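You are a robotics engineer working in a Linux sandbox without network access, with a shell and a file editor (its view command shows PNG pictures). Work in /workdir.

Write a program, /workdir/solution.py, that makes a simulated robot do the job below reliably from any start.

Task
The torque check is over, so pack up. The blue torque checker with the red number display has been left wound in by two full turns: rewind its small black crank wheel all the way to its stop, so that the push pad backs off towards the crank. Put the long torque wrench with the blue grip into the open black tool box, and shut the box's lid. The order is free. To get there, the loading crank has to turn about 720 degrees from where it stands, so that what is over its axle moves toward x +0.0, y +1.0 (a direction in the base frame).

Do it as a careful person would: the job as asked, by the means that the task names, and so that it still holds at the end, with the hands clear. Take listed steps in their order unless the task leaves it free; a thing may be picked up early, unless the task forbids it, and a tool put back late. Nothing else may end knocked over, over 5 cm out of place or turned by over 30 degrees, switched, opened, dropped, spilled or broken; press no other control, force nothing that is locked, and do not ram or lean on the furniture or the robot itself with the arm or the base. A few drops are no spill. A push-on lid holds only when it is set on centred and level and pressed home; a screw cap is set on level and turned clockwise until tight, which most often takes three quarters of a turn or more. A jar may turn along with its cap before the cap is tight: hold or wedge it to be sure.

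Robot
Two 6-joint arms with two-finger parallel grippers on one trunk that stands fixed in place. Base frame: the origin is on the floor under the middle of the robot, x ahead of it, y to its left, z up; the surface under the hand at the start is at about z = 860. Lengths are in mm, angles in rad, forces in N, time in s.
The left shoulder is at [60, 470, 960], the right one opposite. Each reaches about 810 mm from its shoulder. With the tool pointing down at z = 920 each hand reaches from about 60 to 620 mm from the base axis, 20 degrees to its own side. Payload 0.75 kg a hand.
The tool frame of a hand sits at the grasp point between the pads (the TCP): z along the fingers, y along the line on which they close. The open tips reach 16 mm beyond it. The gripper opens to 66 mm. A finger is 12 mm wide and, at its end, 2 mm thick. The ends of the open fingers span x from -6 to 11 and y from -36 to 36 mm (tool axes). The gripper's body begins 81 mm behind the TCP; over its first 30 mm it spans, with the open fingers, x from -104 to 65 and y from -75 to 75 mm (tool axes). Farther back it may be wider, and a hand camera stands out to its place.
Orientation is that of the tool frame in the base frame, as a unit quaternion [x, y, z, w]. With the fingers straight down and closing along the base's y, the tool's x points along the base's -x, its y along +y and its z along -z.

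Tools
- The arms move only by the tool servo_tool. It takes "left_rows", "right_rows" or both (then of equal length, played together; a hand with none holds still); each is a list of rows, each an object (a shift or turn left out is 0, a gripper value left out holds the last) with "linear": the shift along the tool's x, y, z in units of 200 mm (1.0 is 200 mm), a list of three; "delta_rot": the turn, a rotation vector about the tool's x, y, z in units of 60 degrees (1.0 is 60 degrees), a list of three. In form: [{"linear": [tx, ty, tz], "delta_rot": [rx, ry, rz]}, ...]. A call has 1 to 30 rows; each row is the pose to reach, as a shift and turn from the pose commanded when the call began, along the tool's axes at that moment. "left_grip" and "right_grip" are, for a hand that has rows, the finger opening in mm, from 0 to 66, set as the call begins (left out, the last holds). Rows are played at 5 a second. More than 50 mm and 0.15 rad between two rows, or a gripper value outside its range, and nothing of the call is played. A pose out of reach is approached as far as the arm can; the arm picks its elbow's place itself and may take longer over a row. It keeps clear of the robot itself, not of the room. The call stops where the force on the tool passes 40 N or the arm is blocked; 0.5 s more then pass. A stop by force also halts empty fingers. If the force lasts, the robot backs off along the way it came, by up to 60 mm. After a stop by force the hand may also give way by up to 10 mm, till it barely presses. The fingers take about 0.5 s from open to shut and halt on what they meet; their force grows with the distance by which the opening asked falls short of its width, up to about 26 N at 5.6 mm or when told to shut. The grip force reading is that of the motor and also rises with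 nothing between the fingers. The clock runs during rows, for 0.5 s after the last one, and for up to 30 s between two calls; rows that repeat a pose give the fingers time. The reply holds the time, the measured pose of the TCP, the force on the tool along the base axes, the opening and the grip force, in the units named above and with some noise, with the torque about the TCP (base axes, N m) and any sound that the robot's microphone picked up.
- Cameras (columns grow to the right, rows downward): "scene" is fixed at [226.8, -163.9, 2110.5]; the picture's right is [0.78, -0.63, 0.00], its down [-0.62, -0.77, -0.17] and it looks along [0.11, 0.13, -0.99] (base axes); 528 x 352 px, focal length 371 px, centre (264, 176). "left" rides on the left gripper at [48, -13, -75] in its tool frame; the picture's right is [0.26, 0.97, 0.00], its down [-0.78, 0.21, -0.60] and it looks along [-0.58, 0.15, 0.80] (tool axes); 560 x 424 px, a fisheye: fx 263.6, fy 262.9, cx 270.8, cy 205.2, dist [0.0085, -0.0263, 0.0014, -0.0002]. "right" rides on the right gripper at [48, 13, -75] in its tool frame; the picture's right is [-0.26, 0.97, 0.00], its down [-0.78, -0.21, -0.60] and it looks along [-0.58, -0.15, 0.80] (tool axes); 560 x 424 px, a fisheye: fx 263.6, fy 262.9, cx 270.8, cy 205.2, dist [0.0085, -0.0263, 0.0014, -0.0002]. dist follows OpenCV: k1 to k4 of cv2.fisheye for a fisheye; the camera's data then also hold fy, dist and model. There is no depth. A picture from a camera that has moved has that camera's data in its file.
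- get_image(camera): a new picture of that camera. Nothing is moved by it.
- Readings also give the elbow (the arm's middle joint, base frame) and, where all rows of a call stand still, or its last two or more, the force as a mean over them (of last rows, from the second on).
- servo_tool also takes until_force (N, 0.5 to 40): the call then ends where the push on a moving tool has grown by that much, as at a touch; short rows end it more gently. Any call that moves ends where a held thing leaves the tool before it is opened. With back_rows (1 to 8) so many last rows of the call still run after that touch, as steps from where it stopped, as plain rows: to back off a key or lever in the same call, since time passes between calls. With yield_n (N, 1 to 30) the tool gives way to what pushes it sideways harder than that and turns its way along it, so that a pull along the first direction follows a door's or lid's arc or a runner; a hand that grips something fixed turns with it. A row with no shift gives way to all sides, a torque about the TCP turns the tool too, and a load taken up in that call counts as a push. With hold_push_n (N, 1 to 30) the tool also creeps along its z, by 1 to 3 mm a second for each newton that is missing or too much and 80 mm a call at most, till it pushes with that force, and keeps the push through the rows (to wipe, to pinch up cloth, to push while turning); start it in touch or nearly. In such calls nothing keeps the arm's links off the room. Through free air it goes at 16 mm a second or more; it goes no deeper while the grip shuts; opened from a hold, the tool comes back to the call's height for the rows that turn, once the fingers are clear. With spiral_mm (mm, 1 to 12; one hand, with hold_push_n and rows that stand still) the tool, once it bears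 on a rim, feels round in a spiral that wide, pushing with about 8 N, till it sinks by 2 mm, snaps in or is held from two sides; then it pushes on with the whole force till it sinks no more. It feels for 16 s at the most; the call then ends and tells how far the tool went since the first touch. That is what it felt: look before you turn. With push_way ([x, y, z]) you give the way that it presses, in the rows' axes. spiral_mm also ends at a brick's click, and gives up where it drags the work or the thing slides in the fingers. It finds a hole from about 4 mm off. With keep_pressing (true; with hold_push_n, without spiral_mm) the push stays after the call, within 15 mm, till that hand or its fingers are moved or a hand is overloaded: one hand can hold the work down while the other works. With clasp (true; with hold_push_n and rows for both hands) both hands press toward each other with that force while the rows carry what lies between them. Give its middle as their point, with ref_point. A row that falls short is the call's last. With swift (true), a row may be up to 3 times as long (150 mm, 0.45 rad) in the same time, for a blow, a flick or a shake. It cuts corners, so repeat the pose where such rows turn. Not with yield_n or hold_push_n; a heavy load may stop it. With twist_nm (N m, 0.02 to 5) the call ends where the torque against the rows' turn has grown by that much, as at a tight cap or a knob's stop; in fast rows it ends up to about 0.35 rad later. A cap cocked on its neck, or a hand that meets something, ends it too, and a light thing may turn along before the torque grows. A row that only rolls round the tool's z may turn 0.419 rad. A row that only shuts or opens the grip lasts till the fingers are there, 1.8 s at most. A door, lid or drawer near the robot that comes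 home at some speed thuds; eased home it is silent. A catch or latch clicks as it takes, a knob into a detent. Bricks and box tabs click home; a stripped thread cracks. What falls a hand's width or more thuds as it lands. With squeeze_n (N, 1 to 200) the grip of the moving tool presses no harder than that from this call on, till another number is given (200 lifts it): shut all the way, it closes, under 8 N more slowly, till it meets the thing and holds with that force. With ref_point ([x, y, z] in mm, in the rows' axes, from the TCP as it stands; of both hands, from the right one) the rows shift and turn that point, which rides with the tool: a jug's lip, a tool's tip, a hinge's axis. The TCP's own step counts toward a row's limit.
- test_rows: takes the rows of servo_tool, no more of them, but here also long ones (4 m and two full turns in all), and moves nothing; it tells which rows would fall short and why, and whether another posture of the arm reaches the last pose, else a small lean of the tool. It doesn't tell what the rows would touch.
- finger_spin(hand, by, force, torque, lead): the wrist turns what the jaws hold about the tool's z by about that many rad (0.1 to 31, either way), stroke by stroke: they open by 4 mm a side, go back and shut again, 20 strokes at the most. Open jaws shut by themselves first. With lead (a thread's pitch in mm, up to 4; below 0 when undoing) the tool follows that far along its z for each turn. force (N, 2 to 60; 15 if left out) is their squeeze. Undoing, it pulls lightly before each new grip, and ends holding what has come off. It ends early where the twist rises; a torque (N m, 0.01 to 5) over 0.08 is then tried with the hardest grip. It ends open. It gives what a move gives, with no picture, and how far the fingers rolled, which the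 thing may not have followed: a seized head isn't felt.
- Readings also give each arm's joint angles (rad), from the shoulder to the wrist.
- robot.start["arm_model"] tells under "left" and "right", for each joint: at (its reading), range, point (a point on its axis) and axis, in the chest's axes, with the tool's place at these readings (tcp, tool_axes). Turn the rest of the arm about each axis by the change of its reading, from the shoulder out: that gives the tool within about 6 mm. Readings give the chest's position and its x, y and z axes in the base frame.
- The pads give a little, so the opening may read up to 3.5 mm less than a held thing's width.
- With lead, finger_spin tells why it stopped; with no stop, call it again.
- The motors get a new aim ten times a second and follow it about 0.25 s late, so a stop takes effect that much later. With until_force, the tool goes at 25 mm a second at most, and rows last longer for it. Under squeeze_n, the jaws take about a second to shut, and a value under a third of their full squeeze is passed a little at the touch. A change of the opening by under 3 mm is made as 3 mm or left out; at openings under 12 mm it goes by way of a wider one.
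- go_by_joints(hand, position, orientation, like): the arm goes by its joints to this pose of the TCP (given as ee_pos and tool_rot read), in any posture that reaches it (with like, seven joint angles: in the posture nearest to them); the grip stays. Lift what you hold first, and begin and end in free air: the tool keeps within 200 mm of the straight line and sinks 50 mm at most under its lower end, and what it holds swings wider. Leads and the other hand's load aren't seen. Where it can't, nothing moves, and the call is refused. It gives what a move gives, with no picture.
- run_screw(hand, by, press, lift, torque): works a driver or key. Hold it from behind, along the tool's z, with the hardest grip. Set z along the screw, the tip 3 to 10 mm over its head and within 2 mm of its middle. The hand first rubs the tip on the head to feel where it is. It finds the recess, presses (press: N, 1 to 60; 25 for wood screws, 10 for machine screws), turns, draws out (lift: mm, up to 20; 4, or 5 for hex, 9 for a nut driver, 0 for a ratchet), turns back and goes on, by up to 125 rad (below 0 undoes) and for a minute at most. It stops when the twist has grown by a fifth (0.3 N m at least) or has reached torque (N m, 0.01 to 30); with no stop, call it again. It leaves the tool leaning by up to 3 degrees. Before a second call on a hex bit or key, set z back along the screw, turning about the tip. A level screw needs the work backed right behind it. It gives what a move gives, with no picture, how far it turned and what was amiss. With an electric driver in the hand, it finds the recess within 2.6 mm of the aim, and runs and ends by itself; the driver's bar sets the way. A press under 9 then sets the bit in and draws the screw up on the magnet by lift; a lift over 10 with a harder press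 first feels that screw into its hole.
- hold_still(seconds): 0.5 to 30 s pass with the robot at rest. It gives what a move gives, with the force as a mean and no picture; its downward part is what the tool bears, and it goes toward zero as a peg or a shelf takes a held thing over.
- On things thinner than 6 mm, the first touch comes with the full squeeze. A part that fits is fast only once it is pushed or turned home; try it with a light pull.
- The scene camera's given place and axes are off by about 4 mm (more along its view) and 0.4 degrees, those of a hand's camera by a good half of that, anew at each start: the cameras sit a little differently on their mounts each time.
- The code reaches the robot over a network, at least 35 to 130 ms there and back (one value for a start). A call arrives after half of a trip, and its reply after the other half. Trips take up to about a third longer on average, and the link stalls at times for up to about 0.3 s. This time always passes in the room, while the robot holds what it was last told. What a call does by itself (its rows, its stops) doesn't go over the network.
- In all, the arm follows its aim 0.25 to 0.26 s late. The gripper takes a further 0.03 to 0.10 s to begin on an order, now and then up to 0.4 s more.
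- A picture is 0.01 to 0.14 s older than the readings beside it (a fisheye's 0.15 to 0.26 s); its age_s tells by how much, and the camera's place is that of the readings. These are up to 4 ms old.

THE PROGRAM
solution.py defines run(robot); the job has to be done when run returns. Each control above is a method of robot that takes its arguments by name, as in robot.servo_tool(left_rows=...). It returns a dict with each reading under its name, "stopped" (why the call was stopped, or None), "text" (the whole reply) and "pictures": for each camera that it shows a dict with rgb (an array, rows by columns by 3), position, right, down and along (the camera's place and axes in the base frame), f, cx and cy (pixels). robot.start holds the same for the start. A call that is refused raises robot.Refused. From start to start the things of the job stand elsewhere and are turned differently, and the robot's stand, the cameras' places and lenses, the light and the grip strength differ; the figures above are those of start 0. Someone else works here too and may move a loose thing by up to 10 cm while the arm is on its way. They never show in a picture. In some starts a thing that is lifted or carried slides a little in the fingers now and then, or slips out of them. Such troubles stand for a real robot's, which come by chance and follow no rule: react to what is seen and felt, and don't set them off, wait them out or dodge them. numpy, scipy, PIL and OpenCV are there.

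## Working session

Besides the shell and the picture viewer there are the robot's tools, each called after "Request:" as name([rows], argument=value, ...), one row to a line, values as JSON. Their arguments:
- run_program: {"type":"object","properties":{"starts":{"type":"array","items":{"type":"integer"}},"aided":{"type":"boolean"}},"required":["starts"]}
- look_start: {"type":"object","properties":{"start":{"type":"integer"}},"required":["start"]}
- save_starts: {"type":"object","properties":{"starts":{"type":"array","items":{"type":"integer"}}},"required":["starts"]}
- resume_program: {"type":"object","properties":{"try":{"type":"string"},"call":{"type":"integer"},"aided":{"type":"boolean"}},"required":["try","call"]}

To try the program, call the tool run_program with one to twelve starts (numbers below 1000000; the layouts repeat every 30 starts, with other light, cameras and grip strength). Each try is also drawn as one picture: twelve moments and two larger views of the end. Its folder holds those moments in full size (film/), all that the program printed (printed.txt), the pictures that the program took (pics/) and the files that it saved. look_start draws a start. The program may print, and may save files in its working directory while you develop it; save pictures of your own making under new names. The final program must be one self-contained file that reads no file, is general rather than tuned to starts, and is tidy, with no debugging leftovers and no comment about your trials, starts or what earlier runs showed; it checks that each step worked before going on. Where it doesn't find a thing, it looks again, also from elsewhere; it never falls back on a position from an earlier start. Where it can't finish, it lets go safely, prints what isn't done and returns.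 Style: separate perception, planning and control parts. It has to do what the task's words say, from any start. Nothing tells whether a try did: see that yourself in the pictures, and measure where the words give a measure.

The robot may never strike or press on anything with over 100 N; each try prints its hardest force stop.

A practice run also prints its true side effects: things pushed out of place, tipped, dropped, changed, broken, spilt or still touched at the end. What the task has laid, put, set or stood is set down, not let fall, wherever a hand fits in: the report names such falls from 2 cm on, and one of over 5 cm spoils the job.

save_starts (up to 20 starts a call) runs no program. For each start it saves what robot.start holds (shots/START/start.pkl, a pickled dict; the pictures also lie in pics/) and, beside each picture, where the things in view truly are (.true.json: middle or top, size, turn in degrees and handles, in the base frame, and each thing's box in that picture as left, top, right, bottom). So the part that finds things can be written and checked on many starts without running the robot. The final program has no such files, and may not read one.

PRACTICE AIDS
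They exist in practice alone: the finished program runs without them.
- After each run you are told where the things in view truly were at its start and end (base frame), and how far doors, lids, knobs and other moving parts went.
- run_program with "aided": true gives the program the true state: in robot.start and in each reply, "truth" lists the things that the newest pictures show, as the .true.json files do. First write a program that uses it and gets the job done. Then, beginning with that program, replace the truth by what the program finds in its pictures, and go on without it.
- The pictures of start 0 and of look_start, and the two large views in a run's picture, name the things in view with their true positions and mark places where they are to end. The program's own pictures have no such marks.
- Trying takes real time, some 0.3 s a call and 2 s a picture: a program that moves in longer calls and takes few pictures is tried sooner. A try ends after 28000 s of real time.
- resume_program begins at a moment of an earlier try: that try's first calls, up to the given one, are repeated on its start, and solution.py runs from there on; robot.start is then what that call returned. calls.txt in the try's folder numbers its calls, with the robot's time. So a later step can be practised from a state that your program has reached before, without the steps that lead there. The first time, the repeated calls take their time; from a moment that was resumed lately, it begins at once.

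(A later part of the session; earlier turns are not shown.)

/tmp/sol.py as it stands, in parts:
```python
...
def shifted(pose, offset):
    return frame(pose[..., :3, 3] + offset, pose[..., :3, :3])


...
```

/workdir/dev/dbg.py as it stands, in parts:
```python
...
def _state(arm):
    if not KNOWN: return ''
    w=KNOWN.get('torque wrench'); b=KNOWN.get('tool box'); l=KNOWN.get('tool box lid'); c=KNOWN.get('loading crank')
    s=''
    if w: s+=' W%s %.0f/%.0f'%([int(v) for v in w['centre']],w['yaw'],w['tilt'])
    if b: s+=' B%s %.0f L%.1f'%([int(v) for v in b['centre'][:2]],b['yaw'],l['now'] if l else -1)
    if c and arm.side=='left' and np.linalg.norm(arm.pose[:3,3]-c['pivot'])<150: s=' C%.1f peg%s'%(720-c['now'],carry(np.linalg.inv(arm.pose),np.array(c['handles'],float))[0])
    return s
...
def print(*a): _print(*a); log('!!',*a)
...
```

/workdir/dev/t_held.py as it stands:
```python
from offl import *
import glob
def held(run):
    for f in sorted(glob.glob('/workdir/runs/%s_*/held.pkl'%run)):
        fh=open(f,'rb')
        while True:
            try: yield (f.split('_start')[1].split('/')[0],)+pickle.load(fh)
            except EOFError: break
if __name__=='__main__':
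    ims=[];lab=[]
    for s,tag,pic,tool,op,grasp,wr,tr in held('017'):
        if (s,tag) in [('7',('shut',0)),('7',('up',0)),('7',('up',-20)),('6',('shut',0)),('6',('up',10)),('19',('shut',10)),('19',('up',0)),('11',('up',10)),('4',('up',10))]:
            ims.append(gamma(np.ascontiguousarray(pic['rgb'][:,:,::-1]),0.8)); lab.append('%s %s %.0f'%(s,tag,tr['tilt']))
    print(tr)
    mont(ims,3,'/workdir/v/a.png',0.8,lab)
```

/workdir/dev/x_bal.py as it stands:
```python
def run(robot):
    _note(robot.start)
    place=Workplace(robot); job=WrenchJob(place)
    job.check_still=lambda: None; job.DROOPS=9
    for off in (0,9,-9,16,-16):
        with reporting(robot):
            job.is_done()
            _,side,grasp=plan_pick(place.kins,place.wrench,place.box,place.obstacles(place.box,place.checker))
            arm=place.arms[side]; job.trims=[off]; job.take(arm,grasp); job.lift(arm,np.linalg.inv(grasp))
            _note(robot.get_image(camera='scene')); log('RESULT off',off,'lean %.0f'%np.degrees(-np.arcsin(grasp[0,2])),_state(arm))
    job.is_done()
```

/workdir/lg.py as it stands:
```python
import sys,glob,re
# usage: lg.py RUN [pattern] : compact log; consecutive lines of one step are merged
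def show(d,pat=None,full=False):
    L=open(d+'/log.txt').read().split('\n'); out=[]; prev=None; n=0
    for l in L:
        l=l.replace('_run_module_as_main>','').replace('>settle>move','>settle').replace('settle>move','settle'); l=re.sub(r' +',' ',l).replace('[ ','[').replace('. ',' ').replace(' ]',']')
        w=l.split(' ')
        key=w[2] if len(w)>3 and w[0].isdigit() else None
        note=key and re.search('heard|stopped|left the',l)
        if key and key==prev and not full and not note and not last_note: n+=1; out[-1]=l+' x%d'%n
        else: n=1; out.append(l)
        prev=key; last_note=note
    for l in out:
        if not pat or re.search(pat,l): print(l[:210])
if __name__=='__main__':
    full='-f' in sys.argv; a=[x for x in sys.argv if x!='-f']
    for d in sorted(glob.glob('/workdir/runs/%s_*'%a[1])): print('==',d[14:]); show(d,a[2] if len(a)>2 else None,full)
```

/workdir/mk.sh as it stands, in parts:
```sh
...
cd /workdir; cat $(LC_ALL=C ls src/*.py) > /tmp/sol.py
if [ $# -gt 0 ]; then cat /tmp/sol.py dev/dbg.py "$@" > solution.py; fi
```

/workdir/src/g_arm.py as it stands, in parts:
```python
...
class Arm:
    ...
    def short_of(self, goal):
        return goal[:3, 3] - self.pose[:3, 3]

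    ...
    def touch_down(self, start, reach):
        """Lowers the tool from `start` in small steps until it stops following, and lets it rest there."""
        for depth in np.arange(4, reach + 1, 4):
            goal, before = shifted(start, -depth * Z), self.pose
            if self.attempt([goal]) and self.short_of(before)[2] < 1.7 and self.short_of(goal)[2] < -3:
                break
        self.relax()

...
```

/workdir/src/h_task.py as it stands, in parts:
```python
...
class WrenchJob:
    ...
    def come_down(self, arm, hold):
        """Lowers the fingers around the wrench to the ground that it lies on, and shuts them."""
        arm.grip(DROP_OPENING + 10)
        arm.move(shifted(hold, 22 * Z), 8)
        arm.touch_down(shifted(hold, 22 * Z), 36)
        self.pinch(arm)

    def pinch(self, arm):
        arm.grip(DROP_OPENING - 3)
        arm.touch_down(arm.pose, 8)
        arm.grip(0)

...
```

Request:
run_program(starts=[37,49,36,33,31,40], aided=true)

```text
start 37: the program ran to its end; ended at 434 s after 312 calls; force stops 0; side effects: none; picture: runs/018_start37/film.png
truly, at the start (base frame, mm): loading crank middle [508.0, 420.0, 919.0], turned to 720.0 degrees (shut 0.0, open 1080.0); torque wrench middle [465.0, -382.0, 873.0], turned 166.0 degrees; tool box middle [395.0, -60.0, 921.0], turned -97.0 degrees; tool box lid middle [568.0, -81.0, 1077.0], turned to 105.0 degrees (shut 0.0, open 105.0); tool battery middle [550.0, -490.0, 892.0], turned -90.0 degrees; torque checker push pad middle [624.0, 420.0, 919.0], slid to -0.0 (shut 0.0, open 26.0); red rag middle [453.0, -701.0, 861.0], its own corners [[324.0, -638.0, 861.0], [386.0, -825.0, 862.0], [575.0, -763.0, 861.0], [513.0, -576.0, 861.0]], 100%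 lying open
truly, at the end (base frame, mm): loading crank middle [508.0, 420.0, 919.0], turned to 720.0 degrees (shut 0.0, open 1080.0); torque wrench middle [474.0, -371.0, 873.0], turned 163.0 degrees; tool box middle [395.0, -60.0, 921.0], turned -97.0 degrees; tool box lid middle [568.0, -81.0, 1077.0], turned to 105.0 degrees (shut 0.0, open 105.0); tool battery middle [550.0, -490.0, 892.0], turned -90.0 degrees; torque checker push pad middle [624.0, 420.0, 919.0], slid to -0.0 (shut 0.0, open 26.0); red rag middle [453.0, -701.0, 861.0], its own corners [[324.0, -638.0, 861.0], [386.0, -825.0, 862.0], [575.0, -763.0, 861.0], [513.0, -576.0, 861.0]], 100% lying open
truly, parts that move: loading crank turns from 0 (shut) to 1080 (open) degrees: 720 at the start, 720 to 720 on the way, 720 at the end; tool box lid turns from 0 (shut) to 105 (open) degrees: 105 at the start, 105 to 105 on the way, 105 at the end; torque checker push pad slides from 0 (shut) to 26 (open) mm: -0 at the start, -0 to -0 on the way, -0 at the end; thirty millimetre black bolt drawer slides from 0 (shut) to 126 (open) mm: 0 at the start, 0 to 0 on the way, 0 at the end; thirty-five millimetre black bolt drawer slides from 0 (shut) to 126 (open) mm: 0 at the start, 0 to 0 on the way, 0 at the end; twelve millimetre black bolt drawer slides from 0 (shut) to 126 (open) mm: 0 at the start, 0 to 0 on the way, 0 at the end; sixteen millimetre black bolt drawer slides from 0 (shut) to 126 (open) mm: 0 at the start, 0 to 0 on the way, 0 at the end; twelve millimetre brass bolt drawer slides from 0 (shut) to 126 (open) mm: 0 at the start, 0 to 0 on the way, 0 at the end

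start 49: the program ran to its end; ended at 391 s after 276 calls; force stops 0; side effects: wrench was dropped, not set down; torque wrench was let fall 7 cm into its place; picture: runs/018_start49/film.png
truly, at the start (base frame, mm): loading crank middle [508.0, 420.0, 919.0], turned to 720.0 degrees (shut 0.0, open 1080.0); torque wrench middle [442.0, -371.0, 873.0], turned -5.0 degrees; tool box middle [415.0, -48.0, 921.0], turned -90.0 degrees; tool box lid middle [590.0, -48.0, 1077.0], turned to 105.0 degrees (shut 0.0, open 105.0); tool battery middle [550.0, -468.0, 892.0], turned -90.0 degrees; torque checker push pad middle [624.0, 420.0, 919.0], slid to -0.0 (shut 0.0, open 26.0); red rag middle [453.0, -701.0, 861.0], its own corners [[324.0, -638.0, 861.0], [386.0, -825.0, 862.0], [575.0, -763.0, 861.0], [513.0, -576.0, 861.0]], 100% lying open
truly, at the end (base frame, mm): loading crank middle [508.0, 420.0, 919.0], turned to 720.0 degrees (shut 0.0, open 1080.0); torque wrench middle [490.0, -386.0, 873.0], turned -23.0 degrees; tool box middle [415.0, -48.0, 921.0], turned -90.0 degrees; tool box lid middle [590.0, -48.0, 1077.0], turned to 105.0 degrees (shut 0.0, open 105.0); tool battery middle [545.0, -477.0, 892.0], turned -94.0 degrees; torque checker push pad middle [624.0, 420.0, 919.0], slid to -0.0 (shut 0.0, open 26.0); red rag middle [453.0, -701.0, 861.0], its own corners [[324.0, -638.0, 861.0], [386.0, -825.0, 862.0], [575.0, -763.0, 861.0], [513.0, -576.0, 861.0]], 100% lying open
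truly, parts that move: loading crank turns from 0 (shut) to 1080 (open) degrees: 720 at the start, 720 to 720 on the way, 720 at the end; tool box lid turns from 0 (shut) to 105 (open) degrees: 105 at the start, 105 to 105 on the way, 105 at the end; torque checker push pad slides from 0 (shut) to 26 (open) mm: -0 at the start, -0 to -0 on the way, -0 at the end; thirty millimetre black bolt drawer slides from 0 (shut) to 126 (open) mm: 0 at the start, 0 to 0 on the way, 0 at the end; twelve millimetre black bolt drawer slides from 0 (shut) to 126 (open) mm: 0 at the start, 0 to 0 on the way, 0 at the end; thirty-five millimetre black bolt drawer slides from 0 (shut) to 126 (open) mm: 0 at the start, 0 to 0 on the way, 0 at the end; twelve millimetre brass bolt drawer slides from 0 (shut) to 126 (open) mm: 0 at the start, 0 to 0 on the way, 0 at the end; sixteen millimetre black bolt drawer slides from 0 (shut) to 126 (open) mm: 0 at the start, 0 to 0 on the way, 0 at the end
Trouble: the right arm was stopped: stopped in row 10 (right hand): the held thing left the tool; the commanded pose is now the measured one
Trouble: the right arm was stopped: stopped in row 10 (right hand): the held thing left the tool; the commanded pose is now the measured one
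Trouble: the right arm was stopped: stopped in row 6 (right hand): the held thing left the tool; the commanded pose is now the measured one

start 36: the program ran to its end; ended at 416 s after 317 calls; force stops 0; side effects: none; picture: runs/018_start36/film.png
truly, at the start (base frame, mm): loading crank middle [508.0, 420.0, 919.0], turned to 720.0 degrees (shut 0.0, open 1080.0); torque wrench middle [480.0, -184.0, 873.0], turned -176.0 degrees; tool box middle [404.0, 151.0, 921.0], turned -101.0 degrees; tool box lid middle [575.0, 118.0, 1077.0], turned to 105.0 degrees (shut 0.0, open 105.0); torque checker push pad middle [624.0, 420.0, 919.0], slid to -0.0 (shut 0.0, open 26.0); red rag middle [453.0, -701.0, 861.0], its own corners [[324.0, -638.0, 861.0], [386.0, -825.0, 862.0], [575.0, -763.0, 861.0], [513.0, -576.0, 861.0]], 100% lying open; tool battery middle [550.0, -281.0, 892.0], turned -90.0 degrees
truly, at the end (base frame, mm): loading crank middle [508.0, 420.0, 919.0], turned to 720.0 degrees (shut 0.0, open 1080.0); torque wrench middle [479.0, -155.0, 873.0], turned -168.0 degrees; tool box middle [404.0, 151.0, 921.0], turned -101.0 degrees; tool box lid middle [575.0, 118.0, 1077.0], turned to 105.0 degrees (shut 0.0, open 105.0); torque checker push pad middle [624.0, 420.0, 919.0], slid to -0.0 (shut 0.0, open 26.0); red rag middle [453.0, -701.0, 861.0], its own corners [[324.0, -638.0, 861.0], [386.0, -825.0, 862.0], [575.0, -763.0, 861.0], [513.0, -576.0, 861.0]], 100% lying open; tool battery middle [550.0, -281.0, 892.0], turned -90.0 degrees
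truly, parts that move: loading crank turns from 0 (shut) to 1080 (open) degrees: 720 at the start, 720 to 720 on the way, 720 at the end; tool box lid turns from 0 (shut) to 105 (open) degrees: 105 at the start, 105 to 105 on the way, 105 at the end; torque checker push pad slides from 0 (shut) to 26 (open) mm: -0 at the start, -0 to -0 on the way, -0 at the end; thirty millimetre black bolt drawer slides from 0 (shut) to 126 (open) mm: 0 at the start, 0 to 0 on the way, 0 at the end; twelve millimetre black bolt drawer slides from 0 (shut) to 126 (open) mm: 0 at the start, 0 to 0 on the way, 0 at the end; twelve millimetre brass bolt drawer slides from 0 (shut) to 126 (open) mm: 0 at the start, 0 to 0 on the way, 0 at the end; battery charger power switch turns from 0 (shut) to 90 (open) degrees: 0 at the start, 0 to 0 on the way, 0 at the end; thirty millimetre stainless bolt drawer slides from 0 (shut) to 126 (open) mm: 0 at the start, 0 to 0 on the way, 0 at the end

start 33: the program ran to its end; ended at 424 s after 288 calls; force stops 0; side effects: none; picture: runs/018_start33/film.png
truly, at the start (base frame, mm): loading crank middle [458.0, 470.0, 919.0], turned to 720.0 degrees (shut 0.0, open 1080.0); torque wrench middle [400.0, -204.0, 873.0], turned 177.0 degrees; tool box middle [329.0, 70.0, 921.0], turned -90.0 degrees; tool box lid middle [504.0, 70.0, 1077.0], turned to 105.0 degrees (shut 0.0, open 105.0); tool battery middle [464.0, -350.0, 892.0], turned -90.0 degrees; red rag middle [403.0, -651.0, 861.0], its own corners [[274.0, -588.0, 861.0], [336.0, -775.0, 862.0], [525.0, -713.0, 861.0], [463.0, -526.0, 861.0]], 100% lying open; torque checker push pad middle [574.0, 470.0, 919.0], slid to -0.0 (shut 0.0, open 26.0)
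truly, at the end (base frame, mm): loading crank middle [458.0, 470.0, 919.0], turned to 720.0 degrees (shut 0.0, open 1080.0); torque wrench middle [430.0, -269.0, 874.0], turned 158.0 degrees; tool box middle [329.0, 72.0, 922.0], turned -90.0 degrees; tool box lid middle [504.0, 71.0, 1077.0], turned to 105.0 degrees (shut 0.0, open 105.0); tool battery middle [464.0, -350.0, 892.0], turned -90.0 degrees; torque checker push pad middle [574.0, 470.0, 919.0], slid to -0.0 (shut 0.0, open 26.0); red rag middle [403.0, -651.0, 861.0], its own corners [[274.0, -588.0, 861.0], [336.0, -775.0, 862.0], [525.0, -713.0, 861.0], [463.0, -526.0, 861.0]], 100% lying open
truly, parts that move: loading crank turns from 0 (shut) to 1080 (open) degrees: 720 at the start, 720 to 720 on the way, 720 at the end; tool box lid turns from 0 (shut) to 105 (open) degrees: 105 at the start, 105 to 105 on the way, 105 at the end; torque checker push pad slides from 0 (shut) to 26 (open) mm: -0 at the start, -0 to -0 on the way, -0 at the end; battery charger power switch turns from 0 (shut) to 90 (open) degrees: 0 at the start, 0 to 0 on the way, 0 at the end; thirty millimetre black bolt drawer slides from 0 (shut) to 126 (open) mm: 0 at the start, 0 to 0 on the way, 0 at the end; twelve millimetre black bolt drawer slides from 0 (shut) to 126 (open) mm: 0 at the start, 0 to 0 on the way, 0 at the end; twelve millimetre brass bolt drawer slides from 0 (shut) to 126 (open) mm: 0 at the start, 0 to 0 on the way, 0 at the end; thirty millimetre stainless bolt drawer slides from 0 (shut) to 126 (open) mm: 0 at the start, 0 to 0 on the way, 0 at the end
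Trouble: the wrench's shaft is not in the fingers

start 31: the program ran to its end; ended at 467 s after 288 calls; force stops 0; side effects: none; picture: runs/018_start31/film.png
truly, at the start (base frame, mm): loading crank middle [508.0, 420.0, 919.0], turned to 720.0 degrees (shut 0.0, open 1080.0); torque wrench middle [424.0, -356.0, 873.0], turned 167.0 degrees; tool box middle [421.0, -66.0, 921.0], turned -74.0 degrees; tool box lid middle [589.0, -18.0, 1077.0], turned to 105.0 degrees (shut 0.0, open 105.0); tool battery middle [550.0, -466.0, 892.0], turned -90.0 degrees; torque checker push pad middle [624.0, 420.0, 919.0], slid to -0.0 (shut 0.0, open 26.0); red rag middle [453.0, -701.0, 861.0], its own corners [[324.0, -638.0, 861.0], [386.0, -825.0, 862.0], [575.0, -763.0, 861.0], [513.0, -576.0, 861.0]], 100% lying open
truly, at the end (base frame, mm): loading crank middle [508.0, 420.0, 919.0], turned to 720.0 degrees (shut 0.0, open 1080.0); torque wrench middle [526.0, -307.0, 873.0], turned 169.0 degrees; tool box middle [422.0, -57.0, 922.0], turned -74.0 degrees; tool box lid middle [590.0, -11.0, 1077.0], turned to 105.0 degrees (shut 0.0, open 105.0); tool battery middle [550.0, -466.0, 892.0], turned -90.0 degrees; torque checker push pad middle [624.0, 420.0, 919.0], slid to -0.0 (shut 0.0, open 26.0); red rag middle [453.0, -701.0, 861.0], its own corners [[324.0, -638.0, 861.0], [386.0, -825.0, 862.0], [575.0, -763.0, 861.0], [513.0, -576.0, 861.0]], 100% lying open
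truly, parts that move: loading crank turns from 0 (shut) to 1080 (open) degrees: 720 at the start, 720 to 720 on the way, 720 at the end; tool box lid turns from 0 (shut) to 105 (open) degrees: 105 at the start, 105 to 105 on the way, 105 at the end; torque checker push pad slides from 0 (shut) to 26 (open) mm: -0 at the start, -0 to -0 on the way, -0 at the end; thirty millimetre black bolt drawer slides from 0 (shut) to 126 (open) mm: 0 at the start, 0 to 0 on the way, 0 at the end; twelve millimetre brass bolt drawer slides from 0 (shut) to 126 (open) mm: 0 at the start, 0 to 0 on the way, 0 at the end; twelve millimetre black bolt drawer slides from 0 (shut) to 126 (open) mm: 0 at the start, 0 to 0 on the way, 0 at the end; thirty-five millimetre black bolt drawer slides from 0 (shut) to 126 (open) mm: 0 at the start, 0 to 0 on the way, 0 at the end; sixteen millimetre black bolt drawer slides from 0 (shut) to 126 (open) mm: 0 at the start, 0 to 0 on the way, 0 at the end
Trouble: the wrench's shaft is not in the fingers

start 40: the program ran to its end; ended at 345 s after 234 calls; force stops 0; side effects: none; picture: runs/018_start40/film.png
truly, at the start (base frame, mm): loading crank middle [558.0, 370.0, 919.0], turned to 720.0 degrees (shut 0.0, open 1080.0); torque wrench middle [546.0, -415.0, 873.0], turned -175.0 degrees; tool box middle [470.0, -84.0, 921.0], turned 79.0 degrees; tool box lid middle [299.0, -50.0, 1077.0], turned to 105.0 degrees (shut 0.0, open 105.0); tool battery middle [600.0, -493.0, 892.0], turned -90.0 degrees
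truly, at the end (base frame, mm): loading crank middle [558.0, 370.0, 919.0], turned to 720.0 degrees (shut 0.0, open 1080.0); torque wrench middle [609.0, -434.0, 873.0], turned -178.0 degrees; tool box middle [470.0, -84.0, 921.0], turned 79.0 degrees; tool box lid middle [299.0, -50.0, 1077.0], turned to 105.0 degrees (shut 0.0, open 105.0); tool battery middle [605.0, -504.0, 892.0], turned -89.0 degrees
truly, parts that move: loading crank turns from 0 (shut) to 1080 (open) degrees: 720 at the start, 720 to 720 on the way, 720 at the end; tool box lid turns from 0 (shut) to 105 (open) degrees: 105 at the start, 105 to 105 on the way, 105 at the end; thirty millimetre black bolt drawer slides from 0 (shut) to 126 (open) mm: 0 at the start, 0 to 0 on the way, 0 at the end; twelve millimetre black bolt drawer slides from 0 (shut) to 126 (open) mm: 0 at the start, 0 to 0 on the way, 0 at the end; thirty-five millimetre black bolt drawer slides from 0 (shut) to 126 (open) mm: 0 at the start, 0 to 0 on the way, 0 at the end; twelve millimetre brass bolt drawer slides from 0 (shut) to 126 (open) mm: 0 at the start, 0 to 0 on the way, 0 at the end; sixteen millimetre black bolt drawer slides from 0 (shut) to 126 (open) mm: 0 at the start, 0 to 0 on the way, 0 at the end; sixteen millimetre brass bolt drawer slides from 0 (shut) to 126 (open) mm: 0 at the start, 0 to 0 on the way, 0 at the end
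Trouble: the wrench's shaft is not in the fingers
Trouble: the wrench's shaft is not in the fingers
```

```bash
cd /workdir; python lg.py 018 'RESULT|!!|droop|left the' | cut -c1-170
```

```text
== 018_start31
!! Trouble: the wrench's shaft is not in the fingers
 # held_wrench_droop -10 w60 q0.47 [-4.9 -0.07 -4.69 -0.17]
RESULT off 9 lean -8 W[518, -325, 971] 167/8 B[421, -65] -74 L105.0
 # held_wrench_droop -15 w58 q0.24 [4.1 -0.61 -0.51 -0.26]
RESULT off -9 lean -24 W[522, -319, 972] 168/22 B[421, -64] -74 L105.0
 # held_wrench_droop -22 w61 q0.53 [-10.86 0.21 -4.9 -0.38]
RESULT off 16 lean -24 W[526, -307, 966] 170/18 B[422, -60] -74 L105.0
 # held_wrench_droop -14 w56 q0.34 [11.18 -0.36 -1.46 -0.25]
RESULT off -16 lean -24 W[528, -311, 970] 170/5 B[422, -59] -74 L105.0
== 018_start33
 # held_wrench_droop -7 w56 q0.47 [6.09 -4.17 -1.59 -0.13]
RESULT off 0 lean -24 W[403, -203, 975] 176/1 B[329, 70] -90 L105.0
 # held_wrench_droop 2 w52 q0.45 [-15.72 1.4 -1.51 0.03]
RESULT off 9 lean -24 W[414, -212, 976] 154/93 B[329, 72] -90 L105.0
 # held_wrench_droop 3 w51 q0.44 [-0.37 1.41 -0.84 0.06]
RESULT off -9 lean -24 W[415, -210, 975] 154/94 B[329, 72] -90 L105.0
 # held_wrench_droop 1 w47 q0.49 [-22.68 1.82 -1.31 0.01]
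RESULT off 16 lean -24 W[420, -208, 977] 155/92 B[329, 72] -90 L105.0
!! Trouble: the wrench's shaft is not in the fingers
== 018_start36
 # held_wrench_droop -1 w61 q0.19 [-5.52 2.88 -2.85 -0.01]
RESULT off 0 lean 40 W[482, -187, 980] -178/1 B[404, 151] -101 L105.0
 # held_wrench_droop -11 w62 q0.13 [-16.14 4.5 -1.91 -0.19]
RESULT off 9 lean 40 W[482, -178, 975] -176/8 B[404, 151] -101 L105.0
 # held_wrench_droop 1 w61 q0.18 [2.38 1.63 -1.14 0.02]
RESULT off -9 lean 40 W[483, -177, 979] -174/1 B[404, 151] -101 L105.0
 # held_wrench_droop -10 w56 q0.16 [-33.81 1.5 0.55 -0.17]
RESULT off 16 lean 40 W[481, -167, 977] -172/5 B[404, 151] -101 L105.0
 # held_wrench_droop 1 w61 q0.21 [11.31 2.49 -3.57 0.01]
RESULT off -16 lean 40 W[480, -158, 977] -169/1 B[404, 151] -101 L105.0
== 018_start37
 # held_wrench_droop -0 w52 q0.37 [3.04 -1.17 -2.73 -0.01]
RESULT off 0 lean 16 W[467, -376, 978] 165/1 B[395, -60] -97 L105.0
 # held_wrench_droop -15 w57 q0.45 [-6.94 -1.3 -4.48 -0.26]
RESULT off 9 lean 16 W[469, -369, 973] 165/19 B[395, -60] -97 L105.0
 # held_wrench_droop 0 w52 q0.39 [11.58 -0.6 -4.73 0.01]
RESULT off -9 lean 16 W[472, -370, 978] 164/1 B[395, -60] -97 L105.0
 # held_wrench_droop -14 w48 q0.57 [-17.32 0.47 -1.02 -0.25]
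RESULT off 16 lean -24 W[472, -374, 972] 164/17 B[395, -60] -97 L105.0
 # held_wrench_droop 20 w42 q0.22 [33.91 -1.17 -0.04 0.35]
RESULT off -16 lean 16 W[472, -371, 977] 163/2 B[395, -60] -97 L105.0
== 018_start40
 # held_wrench_droop -10 w58 q0.20 [8.71 2.36 -4.3 -0.17]
RESULT off 0 lean 24 W[541, -420, 979] -174/0 B[470, -84] 79 L105.0
 # held_wrench_droop 0 w57 q0.09 [-11.45 0.2 -0.78 -0.6]
RESULT off 9 lean 24 W[541, -425, 969] -173/26 B[470, -84] 79 L105.0
!! Trouble: the wrench's shaft is not in the fingers
 # held_wrench_droop -3 w61 q0.13 [16.15 3.41 2.84 -0.06]
RESULT off 16 lean 32 W[606, -435, 970] 178/14 B[470, -84] 79 L105.0
!! Trouble: the wrench's shaft is not in the fingers
== 018_start49
 # held_wrench_droop -4 w53 q0.44 [2.13 -1.36 -6.68 -0.07]
RESULT off 0 lean -24 W[445, -374, 978] -6/10 B[415, -48] -90 L105.0
155 r lift>move 10 [472.7 -378.8 995.7] o0.0 F [-4 -2 -3] e1.80 W[462, -380, 873] -13/0 B[415, -48] -90 L105.0 stopped in row 10 (right hand): the held thing left the too
!! Trouble: the right arm was stopped: stopped in row 10 (right hand): the held thing left the tool; the commanded pose is now the measured one
 # held_wrench_droop 3 w58 q0.23 [-13.87 -1.39 -6.05 0.05]
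RESULT off -9 lean -32 W[460, -377, 978] -16/1 B[415, -48] -90 L105.0
316 r lift>move 10 [497.5 -385.1 995.3] o0.0 F [0 -1 0] e1.69 W[482, -383, 873] -22/0 B[415, -48] -90 L105.0 stopped in row 10 (right hand): the held thing left the tool;
!! Trouble: the right arm was stopped: stopped in row 10 (right hand): the held thing left the tool; the commanded pose is now the measured one
387 r lift>move 10 [485.5 -379.1 939.3] o0.0 F [-1 -1 -2] e1.89 W[490, -386, 873] -23/0 B[415, -48] -90 L105.0 stopped in row 6 (right hand): the held thing left the tool
!! Trouble: the right arm was stopped: stopped in row 6 (right hand): the held thing left the tool; the commanded pose is now the measured one
```

```bash
cd /workdir; python lg.py 018 'pinch>grip|RESULT|sight_ly|!!' -f | grep -v 'o2[67]\.' | awk '/==/{p=($2=="018_start40"||$2=="018_start33")} p' | cut -c1-150 | sed 's/B\[.*//; s/F \[[^]]*\]//'
```

```text
== 018_start33
 # sight_lying_wrench [390.9 -194.9 873] 176.4 w71 q0.54 [-9.57 -3.38 0 -0.02 0.04]
33 r come_down>pinch>grip 4 [381.8 -195.7 877.9] o15.1  e1.39 W[401, -199, 873] 175/2 
42 r regrip>pinch>grip 4 [345.5 -194.8 878.2] o24.8  e1.55 W[401, -201, 873] 176/0 
50 r regrip>pinch>grip 4 [362.1 -195.8 878] o15.1  e1.49 W[401, -201, 873] 176/0 
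59 r regrip>pinch>grip 4 [353 -195.8 878] o24.8  e1.52 W[401, -201, 873] 176/0 
68 r regrip>pinch>grip 4 [397.8 -198.2 878.1] o15.1  e1.34 W[401, -200, 873] 176/0 
RESULT off 0 lean -24 W[403, -203, 975] 176/1 
 # sight_lying_wrench [398.6 -198.1 873] 155.0 w49 q0.59 [-15.63 -1.37 0 0 0.01]
124 r come_down>pinch>grip 4 [392.6 -196.6 881.4] o15.2  e1.50 W[409, -205, 874] 155/91 
134 r regrip>pinch>grip 4 [361.9 -183 881.8] o24.8  e1.59 W[409, -206, 874] 155/90 
142 r regrip>pinch>grip 4 [377.3 -190.9 881.7] o15.2  e1.55 W[410, -207, 874] 155/91 
150 r regrip>pinch>grip 4 [372.7 -187.6 881.8] o15.2  e1.56 W[411, -207, 874] 154/91 
159 r regrip>pinch>grip 4 [395.9 -198.2 881.9] o15.2  e1.48 W[411, -207, 874] 154/91 
RESULT off 9 lean -24 W[414, -212, 976] 154/93 
 # sight_lying_wrench [403.2 -197.2 873] 154.8 w49 q0.59 [-15.07 -0.79 0 0 0.02]
222 r come_down>pinch>grip 4 [396.8 -195.5 881.5] o15.2  e1.48 W[413, -204, 874] 155/91 
231 r regrip>pinch>grip 4 [366.1 -180.3 881.4] o24.8  e1.58 W[414, -203, 874] 155/90 
240 r regrip>pinch>grip 4 [380.1 -187.9 881.8] o15.4  e1.54 W[413, -204, 874] 155/90 
248 r regrip>pinch>grip 4 [373.7 -187.4 881.8] o15.3  e1.55 W[413, -207, 874] 155/91 
257 r regrip>pinch>grip 4 [411.4 -203.9 881.5] o15.2  e1.43 W[414, -206, 874] 155/90 
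RESULT off -9 lean -24 W[415, -210, 975] 154/94 
 # sight_lying_wrench [408 -196 873.] 155.1 w49 q0.58 [-15.92 -1.7 0 -0 0.02]
320 r come_down>pinch>grip 4 [400.5 -194.3 881.6] o15.1  e1.46 W[418, -203, 874] 156/91 
328 r regrip>pinch>grip 4 [369.7 -181.5 883.9] o24.8  e1.56 W[418, -204, 874] 156/90 
336 r regrip>pinch>grip 4 [386.4 -188.6 882.2] o15.1  e1.51 W[418, -204, 874] 156/90 
344 r regrip>pinch>grip 4 [381.3 -186.6 881.7] o15.1  e1.53 W[419, -204, 874] 156/90 
353 r regrip>pinch>grip 4 [397.5 -194.6 882] o15.1  e1.48 W[419, -205, 874] 156/90 
RESULT off 16 lean -24 W[420, -208, 977] 155/92 
 # sight_lying_wrench [401.9 -211.5 873] 155.8 w42 q0.50 [-23.98 16.03 0 0.01 0.09]
412 r come_down>pinch>grip 4 [395.5 -209 882] o0.0  e1.52 W[430, -269, 874] 158/90 
!! Trouble: the wrench's shaft is not in the fingers
== 018_start40
 # sight_lying_wrench [543.6 -418.2 873] -173.4 w56 q0.46 [-2.39 2.75 0 0.03 -0.03]
34 r come_down>pinch>grip 4 [530.8 -420.2 876.7] o15.4  e1.70 W[546, -418, 873] -175/0 
44 r regrip>pinch>grip 4 [499.1 -425.2 876.5] o23.0  e1.84 W[547, -420, 873] -174/0 
51 r regrip>pinch>grip 4 [514.1 -423.2 881.6] o15.7  e1.77 W[546, -419, 873] -174/0 
60 r regrip>pinch>grip 4 [503.1 -425 878.1] o15.7  e1.82 W[544, -420, 873] -174/0 
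69 r regrip>pinch>grip 4 [531 -420.6 881.6] o15.7  e1.70 W[544, -419, 873] -174/0 
RESULT off 0 lean 24 W[541, -420, 979] -174/0 
 # sight_lying_wrench [541.3 -421.8 873] -171.1 w57 q0.46 [-1.07 2.6 0 0.04 -0.05]
123 r come_down>pinch>grip 4 [531.1 -423.6 877.5] o15.7  e1.67 W[545, -422, 873] -173/0 
132 r regrip>pinch>grip 4 [503.6 -428.2 877.1] o15.7  e1.79 W[545, -423, 873] -173/0 
141 r regrip>pinch>grip 4 [491.5 -430.2 876.9] o23.7  e1.83 W[544, -423, 873] -173/0 
149 r regrip>pinch>grip 4 [501.5 -428.2 878.9] o15.7  e1.79 W[543, -423, 873] -173/0 
158 r regrip>pinch>grip 4 [521.6 -427.5 877.5] o15.7  e1.71 W[543, -424, 873] -173/0 
RESULT off 9 lean 24 W[541, -425, 969] -173/26 
 # sight_lying_wrench None w65 q0.42 [-41.18 5.33 0 0.01 -0.08]
211 r come_down>pinch>grip 4 [529 -431.7 876.5] o25.6  e1.70 W[608, -423, 873] -174/0 
!! Trouble: the wrench's shaft is not in the fingers
 # sight_lying_wrench [605.1 -429.1 873] -176.3 w52 q0.35 [2.93 5.06 0 -0.04 -0.12]
248 r come_down>pinch>grip 4 [595.1 -429.9 882.4] o15.4  e1.50 W[608, -430, 873] -179/0 
258 r regrip>pinch>grip 4 [568.2 -433.1 882.3] o15.4  e1.62 W[607, -432, 873] -178/0 
268 r regrip>pinch>grip 4 [561.8 -432.5 885.1] o15.7  e1.66 W[606, -432, 873] -178/0 
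276 r regrip>pinch>grip 4 [554 -433.1 883.5] o23.7  e1.69 W[607, -432, 873] -178/0 
286 r regrip>pinch>grip 4 [573.1 -431.5 883.1] o15.4  e1.60 W[607, -431, 873] -178/0 
RESULT off 16 lean 32 W[606, -435, 970] 178/14 
 # sight_lying_wrench [606.6 -439.7 873] -178.7 w54 q0.38 [-1.92 4.18 0 -0.03 -0.02]
337 r come_down>pinch>grip 4 [603.3 -443.6 906.1] o0.0  e1.44 W[609, -434, 873] -178/0 
!! Trouble: the wrench's shaft is not in the fingers
```

```bash
cd /workdir; f(){ python lg.py 018 . -f | awk -v s=018_start$1 -v a=$2 -v b=$3 '/==/{p=($2==s)} p&&$1+0>=a&&$1+0<=b' | sed 's/B\[.*L105.0//; s/F \[[^]]*\]//' | cut -c1-120; }; f 40 44 69;  echo; f 40 240 249; echo; f 40 331 337; echo; f 33 70 92
```

```text
44 r regrip>pinch>grip 4 [499.1 -425.2 876.5] o23.0  e1.84 W[547, -420, 873] -174/0 
45 r take>regrip>grip 4 [499.2 -425.1 876.7] o37.1  e1.83 W[547, -420, 873] -174/0 
46 r take>regrip>move 2 [511.8 -422.8 882.2] o37.1  e1.78 W[547, -420, 873] -174/0 
48 r regrip>pinch>grip 4 [512.8 -422.1 882.8] o26.9  e1.77 W[547, -420, 873] -174/0 
49 r regrip>pinch>touch_down 1 [514.2 -421.9 881.9] o26.9  e1.77 W[547, -420, 873] -174/0 
50 r pinch>touch_down>relax 1 [514.2 -422.8 881.6] o26.9  e1.77 W[547, -420, 873] -174/0 
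51 r regrip>pinch>grip 4 [514.1 -423.2 881.6] o15.7  e1.77 W[546, -419, 873] -174/0 
53 r take>regrip>grip 4 [514.3 -423.3 881.8] o36.5  e1.77 W[546, -419, 873] -174/0 
54 r take>regrip>move 2 [505.2 -423.9 882.1] o36.5  e1.80 W[546, -419, 873] -174/0 
56 r regrip>pinch>grip 4 [504.7 -423.5 882] o26.6  e1.81 W[546, -419, 873] -174/0 
57 r regrip>pinch>touch_down 1 [501.6 -422.7 878.6] o26.6  e1.82 W[546, -419, 873] -174/0 
58 r regrip>pinch>touch_down 1 [503 -424.5 876.8] o26.6  e1.82 W[546, -419, 873] -174/0 
59 r pinch>touch_down>relax 1 [503.1 -424.5 876.5] o26.6  e1.82 W[546, -419, 873] -174/0 
60 r regrip>pinch>grip 4 [503.1 -425 878.1] o15.7  e1.82 W[544, -420, 873] -174/0 
62 r take>regrip>grip 4 [502.8 -425 878.1] o36.8  e1.82 W[544, -420, 873] -174/0 
64 r take>regrip>move 4 [529.7 -420.8 883.4] o36.8  e1.70 W[544, -420, 873] -174/0 
65 r regrip>pinch>grip 4 [530.2 -420.2 882.9] o26.6  e1.70 W[544, -420, 873] -174/0 
66 r regrip>pinch>touch_down 1 [531.2 -419.6 882.4] o26.6  e1.70 W[544, -420, 873] -174/0 
67 r pinch>touch_down>relax 1 [531.2 -420.7 881.6] o26.6  e1.70 W[544, -420, 873] -174/0 
69 r regrip>pinch>grip 4 [531 -420.6 881.6] o15.7  e1.70 W[544, -419, 873] -174/0 

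240 r take>come_down>touch_down 1 [592.4 -429.2 889.7] o40.6  e1.50 W[608, -424, 873] -174/0 
241 r take>come_down>touch_down 1 [592.3 -428.7 886.4] o40.6  e1.50 W[608, -424, 873] -174/0 
242 r take>come_down>touch_down 1 [592.8 -428.4 885.2] o40.0  e1.50 W[608, -424, 873] -174/0 
243 r come_down>touch_down>relax 1 [593.1 -428.2 885.5] o40.6  e1.50 W[608, -424, 873] -174/0 
244 r come_down>pinch>grip 4 [593.9 -428.3 886.3] o27.5  e1.50 W[608, -424, 873] -174/0 
245 r come_down>pinch>touch_down 1 [594.4 -428.5 882.7] o27.2  e1.50 W[608, -424, 873] -174/0 
246 r come_down>pinch>touch_down 1 [595.1 -428.5 882.5] o26.9  e1.50 W[608, -424, 873] -174/0 
247 r pinch>touch_down>relax 1 [595.4 -428.5 882.5] o27.2  e1.50 W[608, -424, 873] -174/0 
248 r come_down>pinch>grip 4 [595.1 -429.9 882.4] o15.4  e1.50 W[608, -430, 873] -179/0 

331 r come_down>touch_down>relax 2 [603.2 -440.1 930.1] o40.6  e1.45 W[609, -434, 873] -178/0 
333 r come_down>pinch>grip 4 [603.5 -441.2 927.5] o26.6  e1.45 W[609, -434, 873] -178/0 
334 r come_down>pinch>touch_down 1 [602.9 -441.8 910.8] o26.6  e1.45 W[609, -434, 873] -178/0 
335 r come_down>pinch>touch_down 1 [603.2 -442.1 910.4] o26.6  e1.45 W[609, -434, 873] -178/0 
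336 r pinch>touch_down>relax 1 [602.9 -442.2 906.1] o26.6  e1.44 W[609, -434, 873] -178/0 
337 r come_down>pinch>grip 4 [603.3 -443.6 906.1] o0.0  e1.44 W[609, -434, 873] -178/0 

71 r lift>move 10 [398.4 -199.8 979.7] o15.1  e1.16 W[403, -203, 974] 176/1 
73 r put_back>travel>travel 1 [398.6 -199.2 983.5] o15.1  e1.15 W[403, -202, 978] 176/1 
76 r put_back>move 11 [397.2 -200.1 893.8] o15.1  e1.32 W[401, -203, 889] 176/1 
76 r put_back>set_down>touch_down 1 [398.1 -199.6 890] o15.1  e1.32 W[402, -202, 885] 176/1 
77 r put_back>set_down>touch_down 1 [397.5 -199.9 887.3] o15.1  e1.33 W[401, -202, 882] 176/0 
78 r put_back>set_down>touch_down 1 [397.7 -199.8 882.9] o15.1  e1.33 W[401, -202, 878] 176/1 
79 r put_back>set_down>touch_down 1 [396.6 -200.1 879.1] o15.1  e1.34 W[400, -202, 874] 176/1 
80 r put_back>set_down>touch_down 1 [397.3 -199 878] o15.1  e1.34 W[401, -201, 873] 176/0 
80 r put_back>set_down>touch_down 1 [397.6 -198.8 877.8] o15.1  e1.34 W[401, -201, 873] 176/0 
81 r set_down>touch_down>relax 1 [397.6 -198.9 878] o15.1  e1.34 W[401, -201, 873] 176/0 
83 r put_back>set_down>grip 4 [397.6 -199.1 879.8] o39.9  e1.35 W[407, -207, 874] 155/90 
86 r put_back>move 10 [398.7 -199.6 987.6] o40.1  e1.15 W[407, -207, 874] 155/90 
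90 r go_home>travel>travel 16 [297.1 -469.6 1161.3] o40.1  e1.39 W[407, -207, 874] 155/90 
```

```bash
cd /workdir; python lg.py 018 'pinch>grip|RESULT|sight_ly|!!|plan_pick' -f | grep -v 'o2[67]\.' | awk '/==/{p=($2=="018_start31")} p' | cut -c1-150 | sed 's/L105.0//; s/F \[[^]]*\]//'
```

```text
== 018_start31
 # plan_pick 12 right z[0.64 -0.07 -0.76] x[-0.8 -0.1 -0.6]
 # sight_lying_wrench None w59 q0.41 [-46.51 -36.03 0 -0.21 0.2]
31 r come_down>pinch>grip 4 [408.7 -346.8 884.2] o0.0  e1.30 W[514, -326, 873] 167/0 B[421, -66] -74 
!! Trouble: the wrench's shaft is not in the fingers
 # plan_pick 7 right z[0.14 -0.42 -0.9] x[1 0.1 0.1]
 # sight_lying_wrench [505.7 -321.1 873] 166.1 w67 q0.53 [-12.3 3.31 0 0 -0.02]
70 r come_down>pinch>grip 4 [496.6 -320.2 887.4] o15.2  e1.42 W[516, -321, 873] 166/1 B[421, -66] -74 
79 r regrip>pinch>grip 4 [462.2 -311.1 887] o23.6  e1.58 W[516, -321, 873] 166/0 B[421, -66] -74 
87 r regrip>pinch>grip 4 [477.6 -316.6 887.7] o15.2  e1.52 W[516, -322, 873] 166/0 B[421, -66] -74 
96 r regrip>pinch>grip 4 [469.2 -313.9 888.5] o23.6  e1.54 W[517, -322, 873] 166/0 B[421, -66] -74 
104 r regrip>pinch>grip 4 [504.4 -323.3 887.8] o15.2  e1.39 W[517, -322, 873] 166/0 B[421, -66] -74 
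RESULT off 9 lean -8 W[518, -325, 971] 167/8 B[421, -65] -74 
 # plan_pick 5 right z[0.41 -0.24 -0.88] x[0.9 0.1 0.4]
 # sight_lying_wrench [508.3 -313.5 873] 165.4 w69 q0.48 [-10.55 2.12 0 -0 -0.04]
162 r come_down>pinch>grip 4 [500.6 -312.6 885] o15.2  e1.06 W[519, -315, 873] 168/2 B[421, -65] -74 
171 r regrip>pinch>grip 4 [466.9 -305.1 885.7] o24.8  e1.26 W[519, -316, 873] 168/0 B[421, -65] -74 
179 r regrip>pinch>grip 4 [482.4 -308.6 885.8] o15.2  e1.19 W[519, -316, 873] 168/0 B[421, -65] -74 
187 r regrip>pinch>grip 4 [473.8 -306.7 885.5] o24.8  e1.22 W[519, -316, 873] 168/0 B[421, -65] -74 
199 r regrip>pinch>grip 4 [525.4 -319.6 885.9] o15.5  e0.93 W[519, -317, 873] 167/0 B[421, -65] -74 
RESULT off -9 lean -24 W[522, -319, 972] 168/22 B[421, -64] -74 
 # plan_pick 7 right z[0.41 -0.31 -0.86] x[0.9 0.1 0.4]
 # sight_lying_wrench [511.4 -309.6 873] 165.6 w71 q0.46 [-11.11 1.13 0 -0.01 -0.02]
277 r come_down>pinch>grip 4 [505.4 -309 886.9] o15.2  e1.06 W[522, -311, 873] 169/0 B[421, -62] -74 
286 r regrip>pinch>grip 4 [471 -301.2 886.8] o24.2  e1.26 W[522, -310, 873] 169/2 B[422, -61] -74 
294 r regrip>pinch>grip 4 [490.2 -304.1 887.8] o15.5  e1.18 W[523, -308, 873] 170/0 B[422, -61] -74 
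303 r regrip>pinch>grip 4 [480.9 -301.4 887.6] o23.9  e1.21 W[524, -307, 874] 170/4 B[422, -61] -74 
312 r regrip>pinch>grip 4 [506 -308.2 887.5] o15.5  e1.06 W[523, -310, 873] 169/0 B[422, -61] -74 
RESULT off 16 lean -24 W[526, -307, 966] 170/18 B[422, -60] -74 
 # plan_pick 6 right z[0.41 -0.31 -0.86] x[0.9 0.1 0.4]
 # sight_lying_wrench [514.7 -304.3 873] 167.5 w70 q0.45 [-11.07 1.9 0 -0.01 -0.03]
382 r come_down>pinch>grip 4 [506.9 -305.3 887] o15.2  e1.04 W[525, -307, 873] 170/0 B[422, -59] -74 
392 r regrip>pinch>grip 4 [471.6 -298.4 887.1] o24.2  e1.25 W[525, -307, 873] 170/2 B[422, -59] -74 
400 r regrip>pinch>grip 4 [488.3 -303 887.7] o15.2  e1.17 W[525, -308, 873] 170/0 B[422, -59] -74 
409 r regrip>pinch>grip 4 [478.4 -300.1 887.5] o23.9  e1.21 W[525, -307, 873] 170/3 B[422, -59] -74 
421 r regrip>pinch>grip 4 [537.1 -313.6 887.8] o15.2  e0.84 W[525, -308, 873] 169/0 B[422, -59] -74 
RESULT off -16 lean -24 W[528, -311, 970] 170/5 B[422, -59] -74 
```

```bash
cd /workdir/dev; python - <<'E'
from t_held import *
for s,tag,pic,tool,op,grasp,wr,tr in held('017'):
    if (s,tag) in [('7',('up',0)),('19',('up',0))]: print(tr, tool[:3,3])
E
```

```text
{'name': 'torque wrench', 'centre': [494.0, -375.0, 960.0], 'size': [332.0, 30.0, 26.0], 'yaw': -6.0, 'tilt': 27, 'foot_top_z': [877.0, 1044.0]} [ 457.1 -369.1  984.6]
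{'name': 'torque wrench', 'centre': [461.0, -383.0, 966.0], 'size': [332.0, 30.0, 26.0], 'yaw': 166.0, 'tilt': 35, 'foot_top_z': [860.0, 1072.0]} [ 440.  -376.1  981.8]
```

```bash
cd /workdir; python - <<'E'
def sub(path, old, new, count=1):
    s=open(path).read()
    assert s.count(old)>=1, (path, old)
    open(path,'w').write(s.replace(old,new,count))
sub('src/g_arm.py','self.short_of(goal)[2] < -3:','self.short_of(goal)[2] < -6:')
sub('src/h_task.py','arm.touch_down(arm.pose, 8)','arm.touch_down(arm.pose, 16)')
sub('src/h_task.py','arm.touch_down(shifted(hold, 22 * Z), 36)','arm.touch_down(shifted(hold, 22 * Z), 40)')
sub('dev/dbg.py',"""s+=' W%s %.0f/%.0f'%([int(v) for v in w['centre']],w['yaw'],w['tilt'])""","""s+=' W%s %.0f/%.0f p%.0f'%([int(v) for v in w['centre']],w['yaw'],w['tilt'],np.degrees(np.arcsin(np.clip((w['foot_top_z'][1]-w['foot_top_z'][0]-27)/332,0,1))))""")
sub('dev/x_bal.py','(0,9,-9,16,-16)','(-10,-20,-28,-36)')
E
./mk.sh dev/x_bal.py
```

```text
(no output)
```

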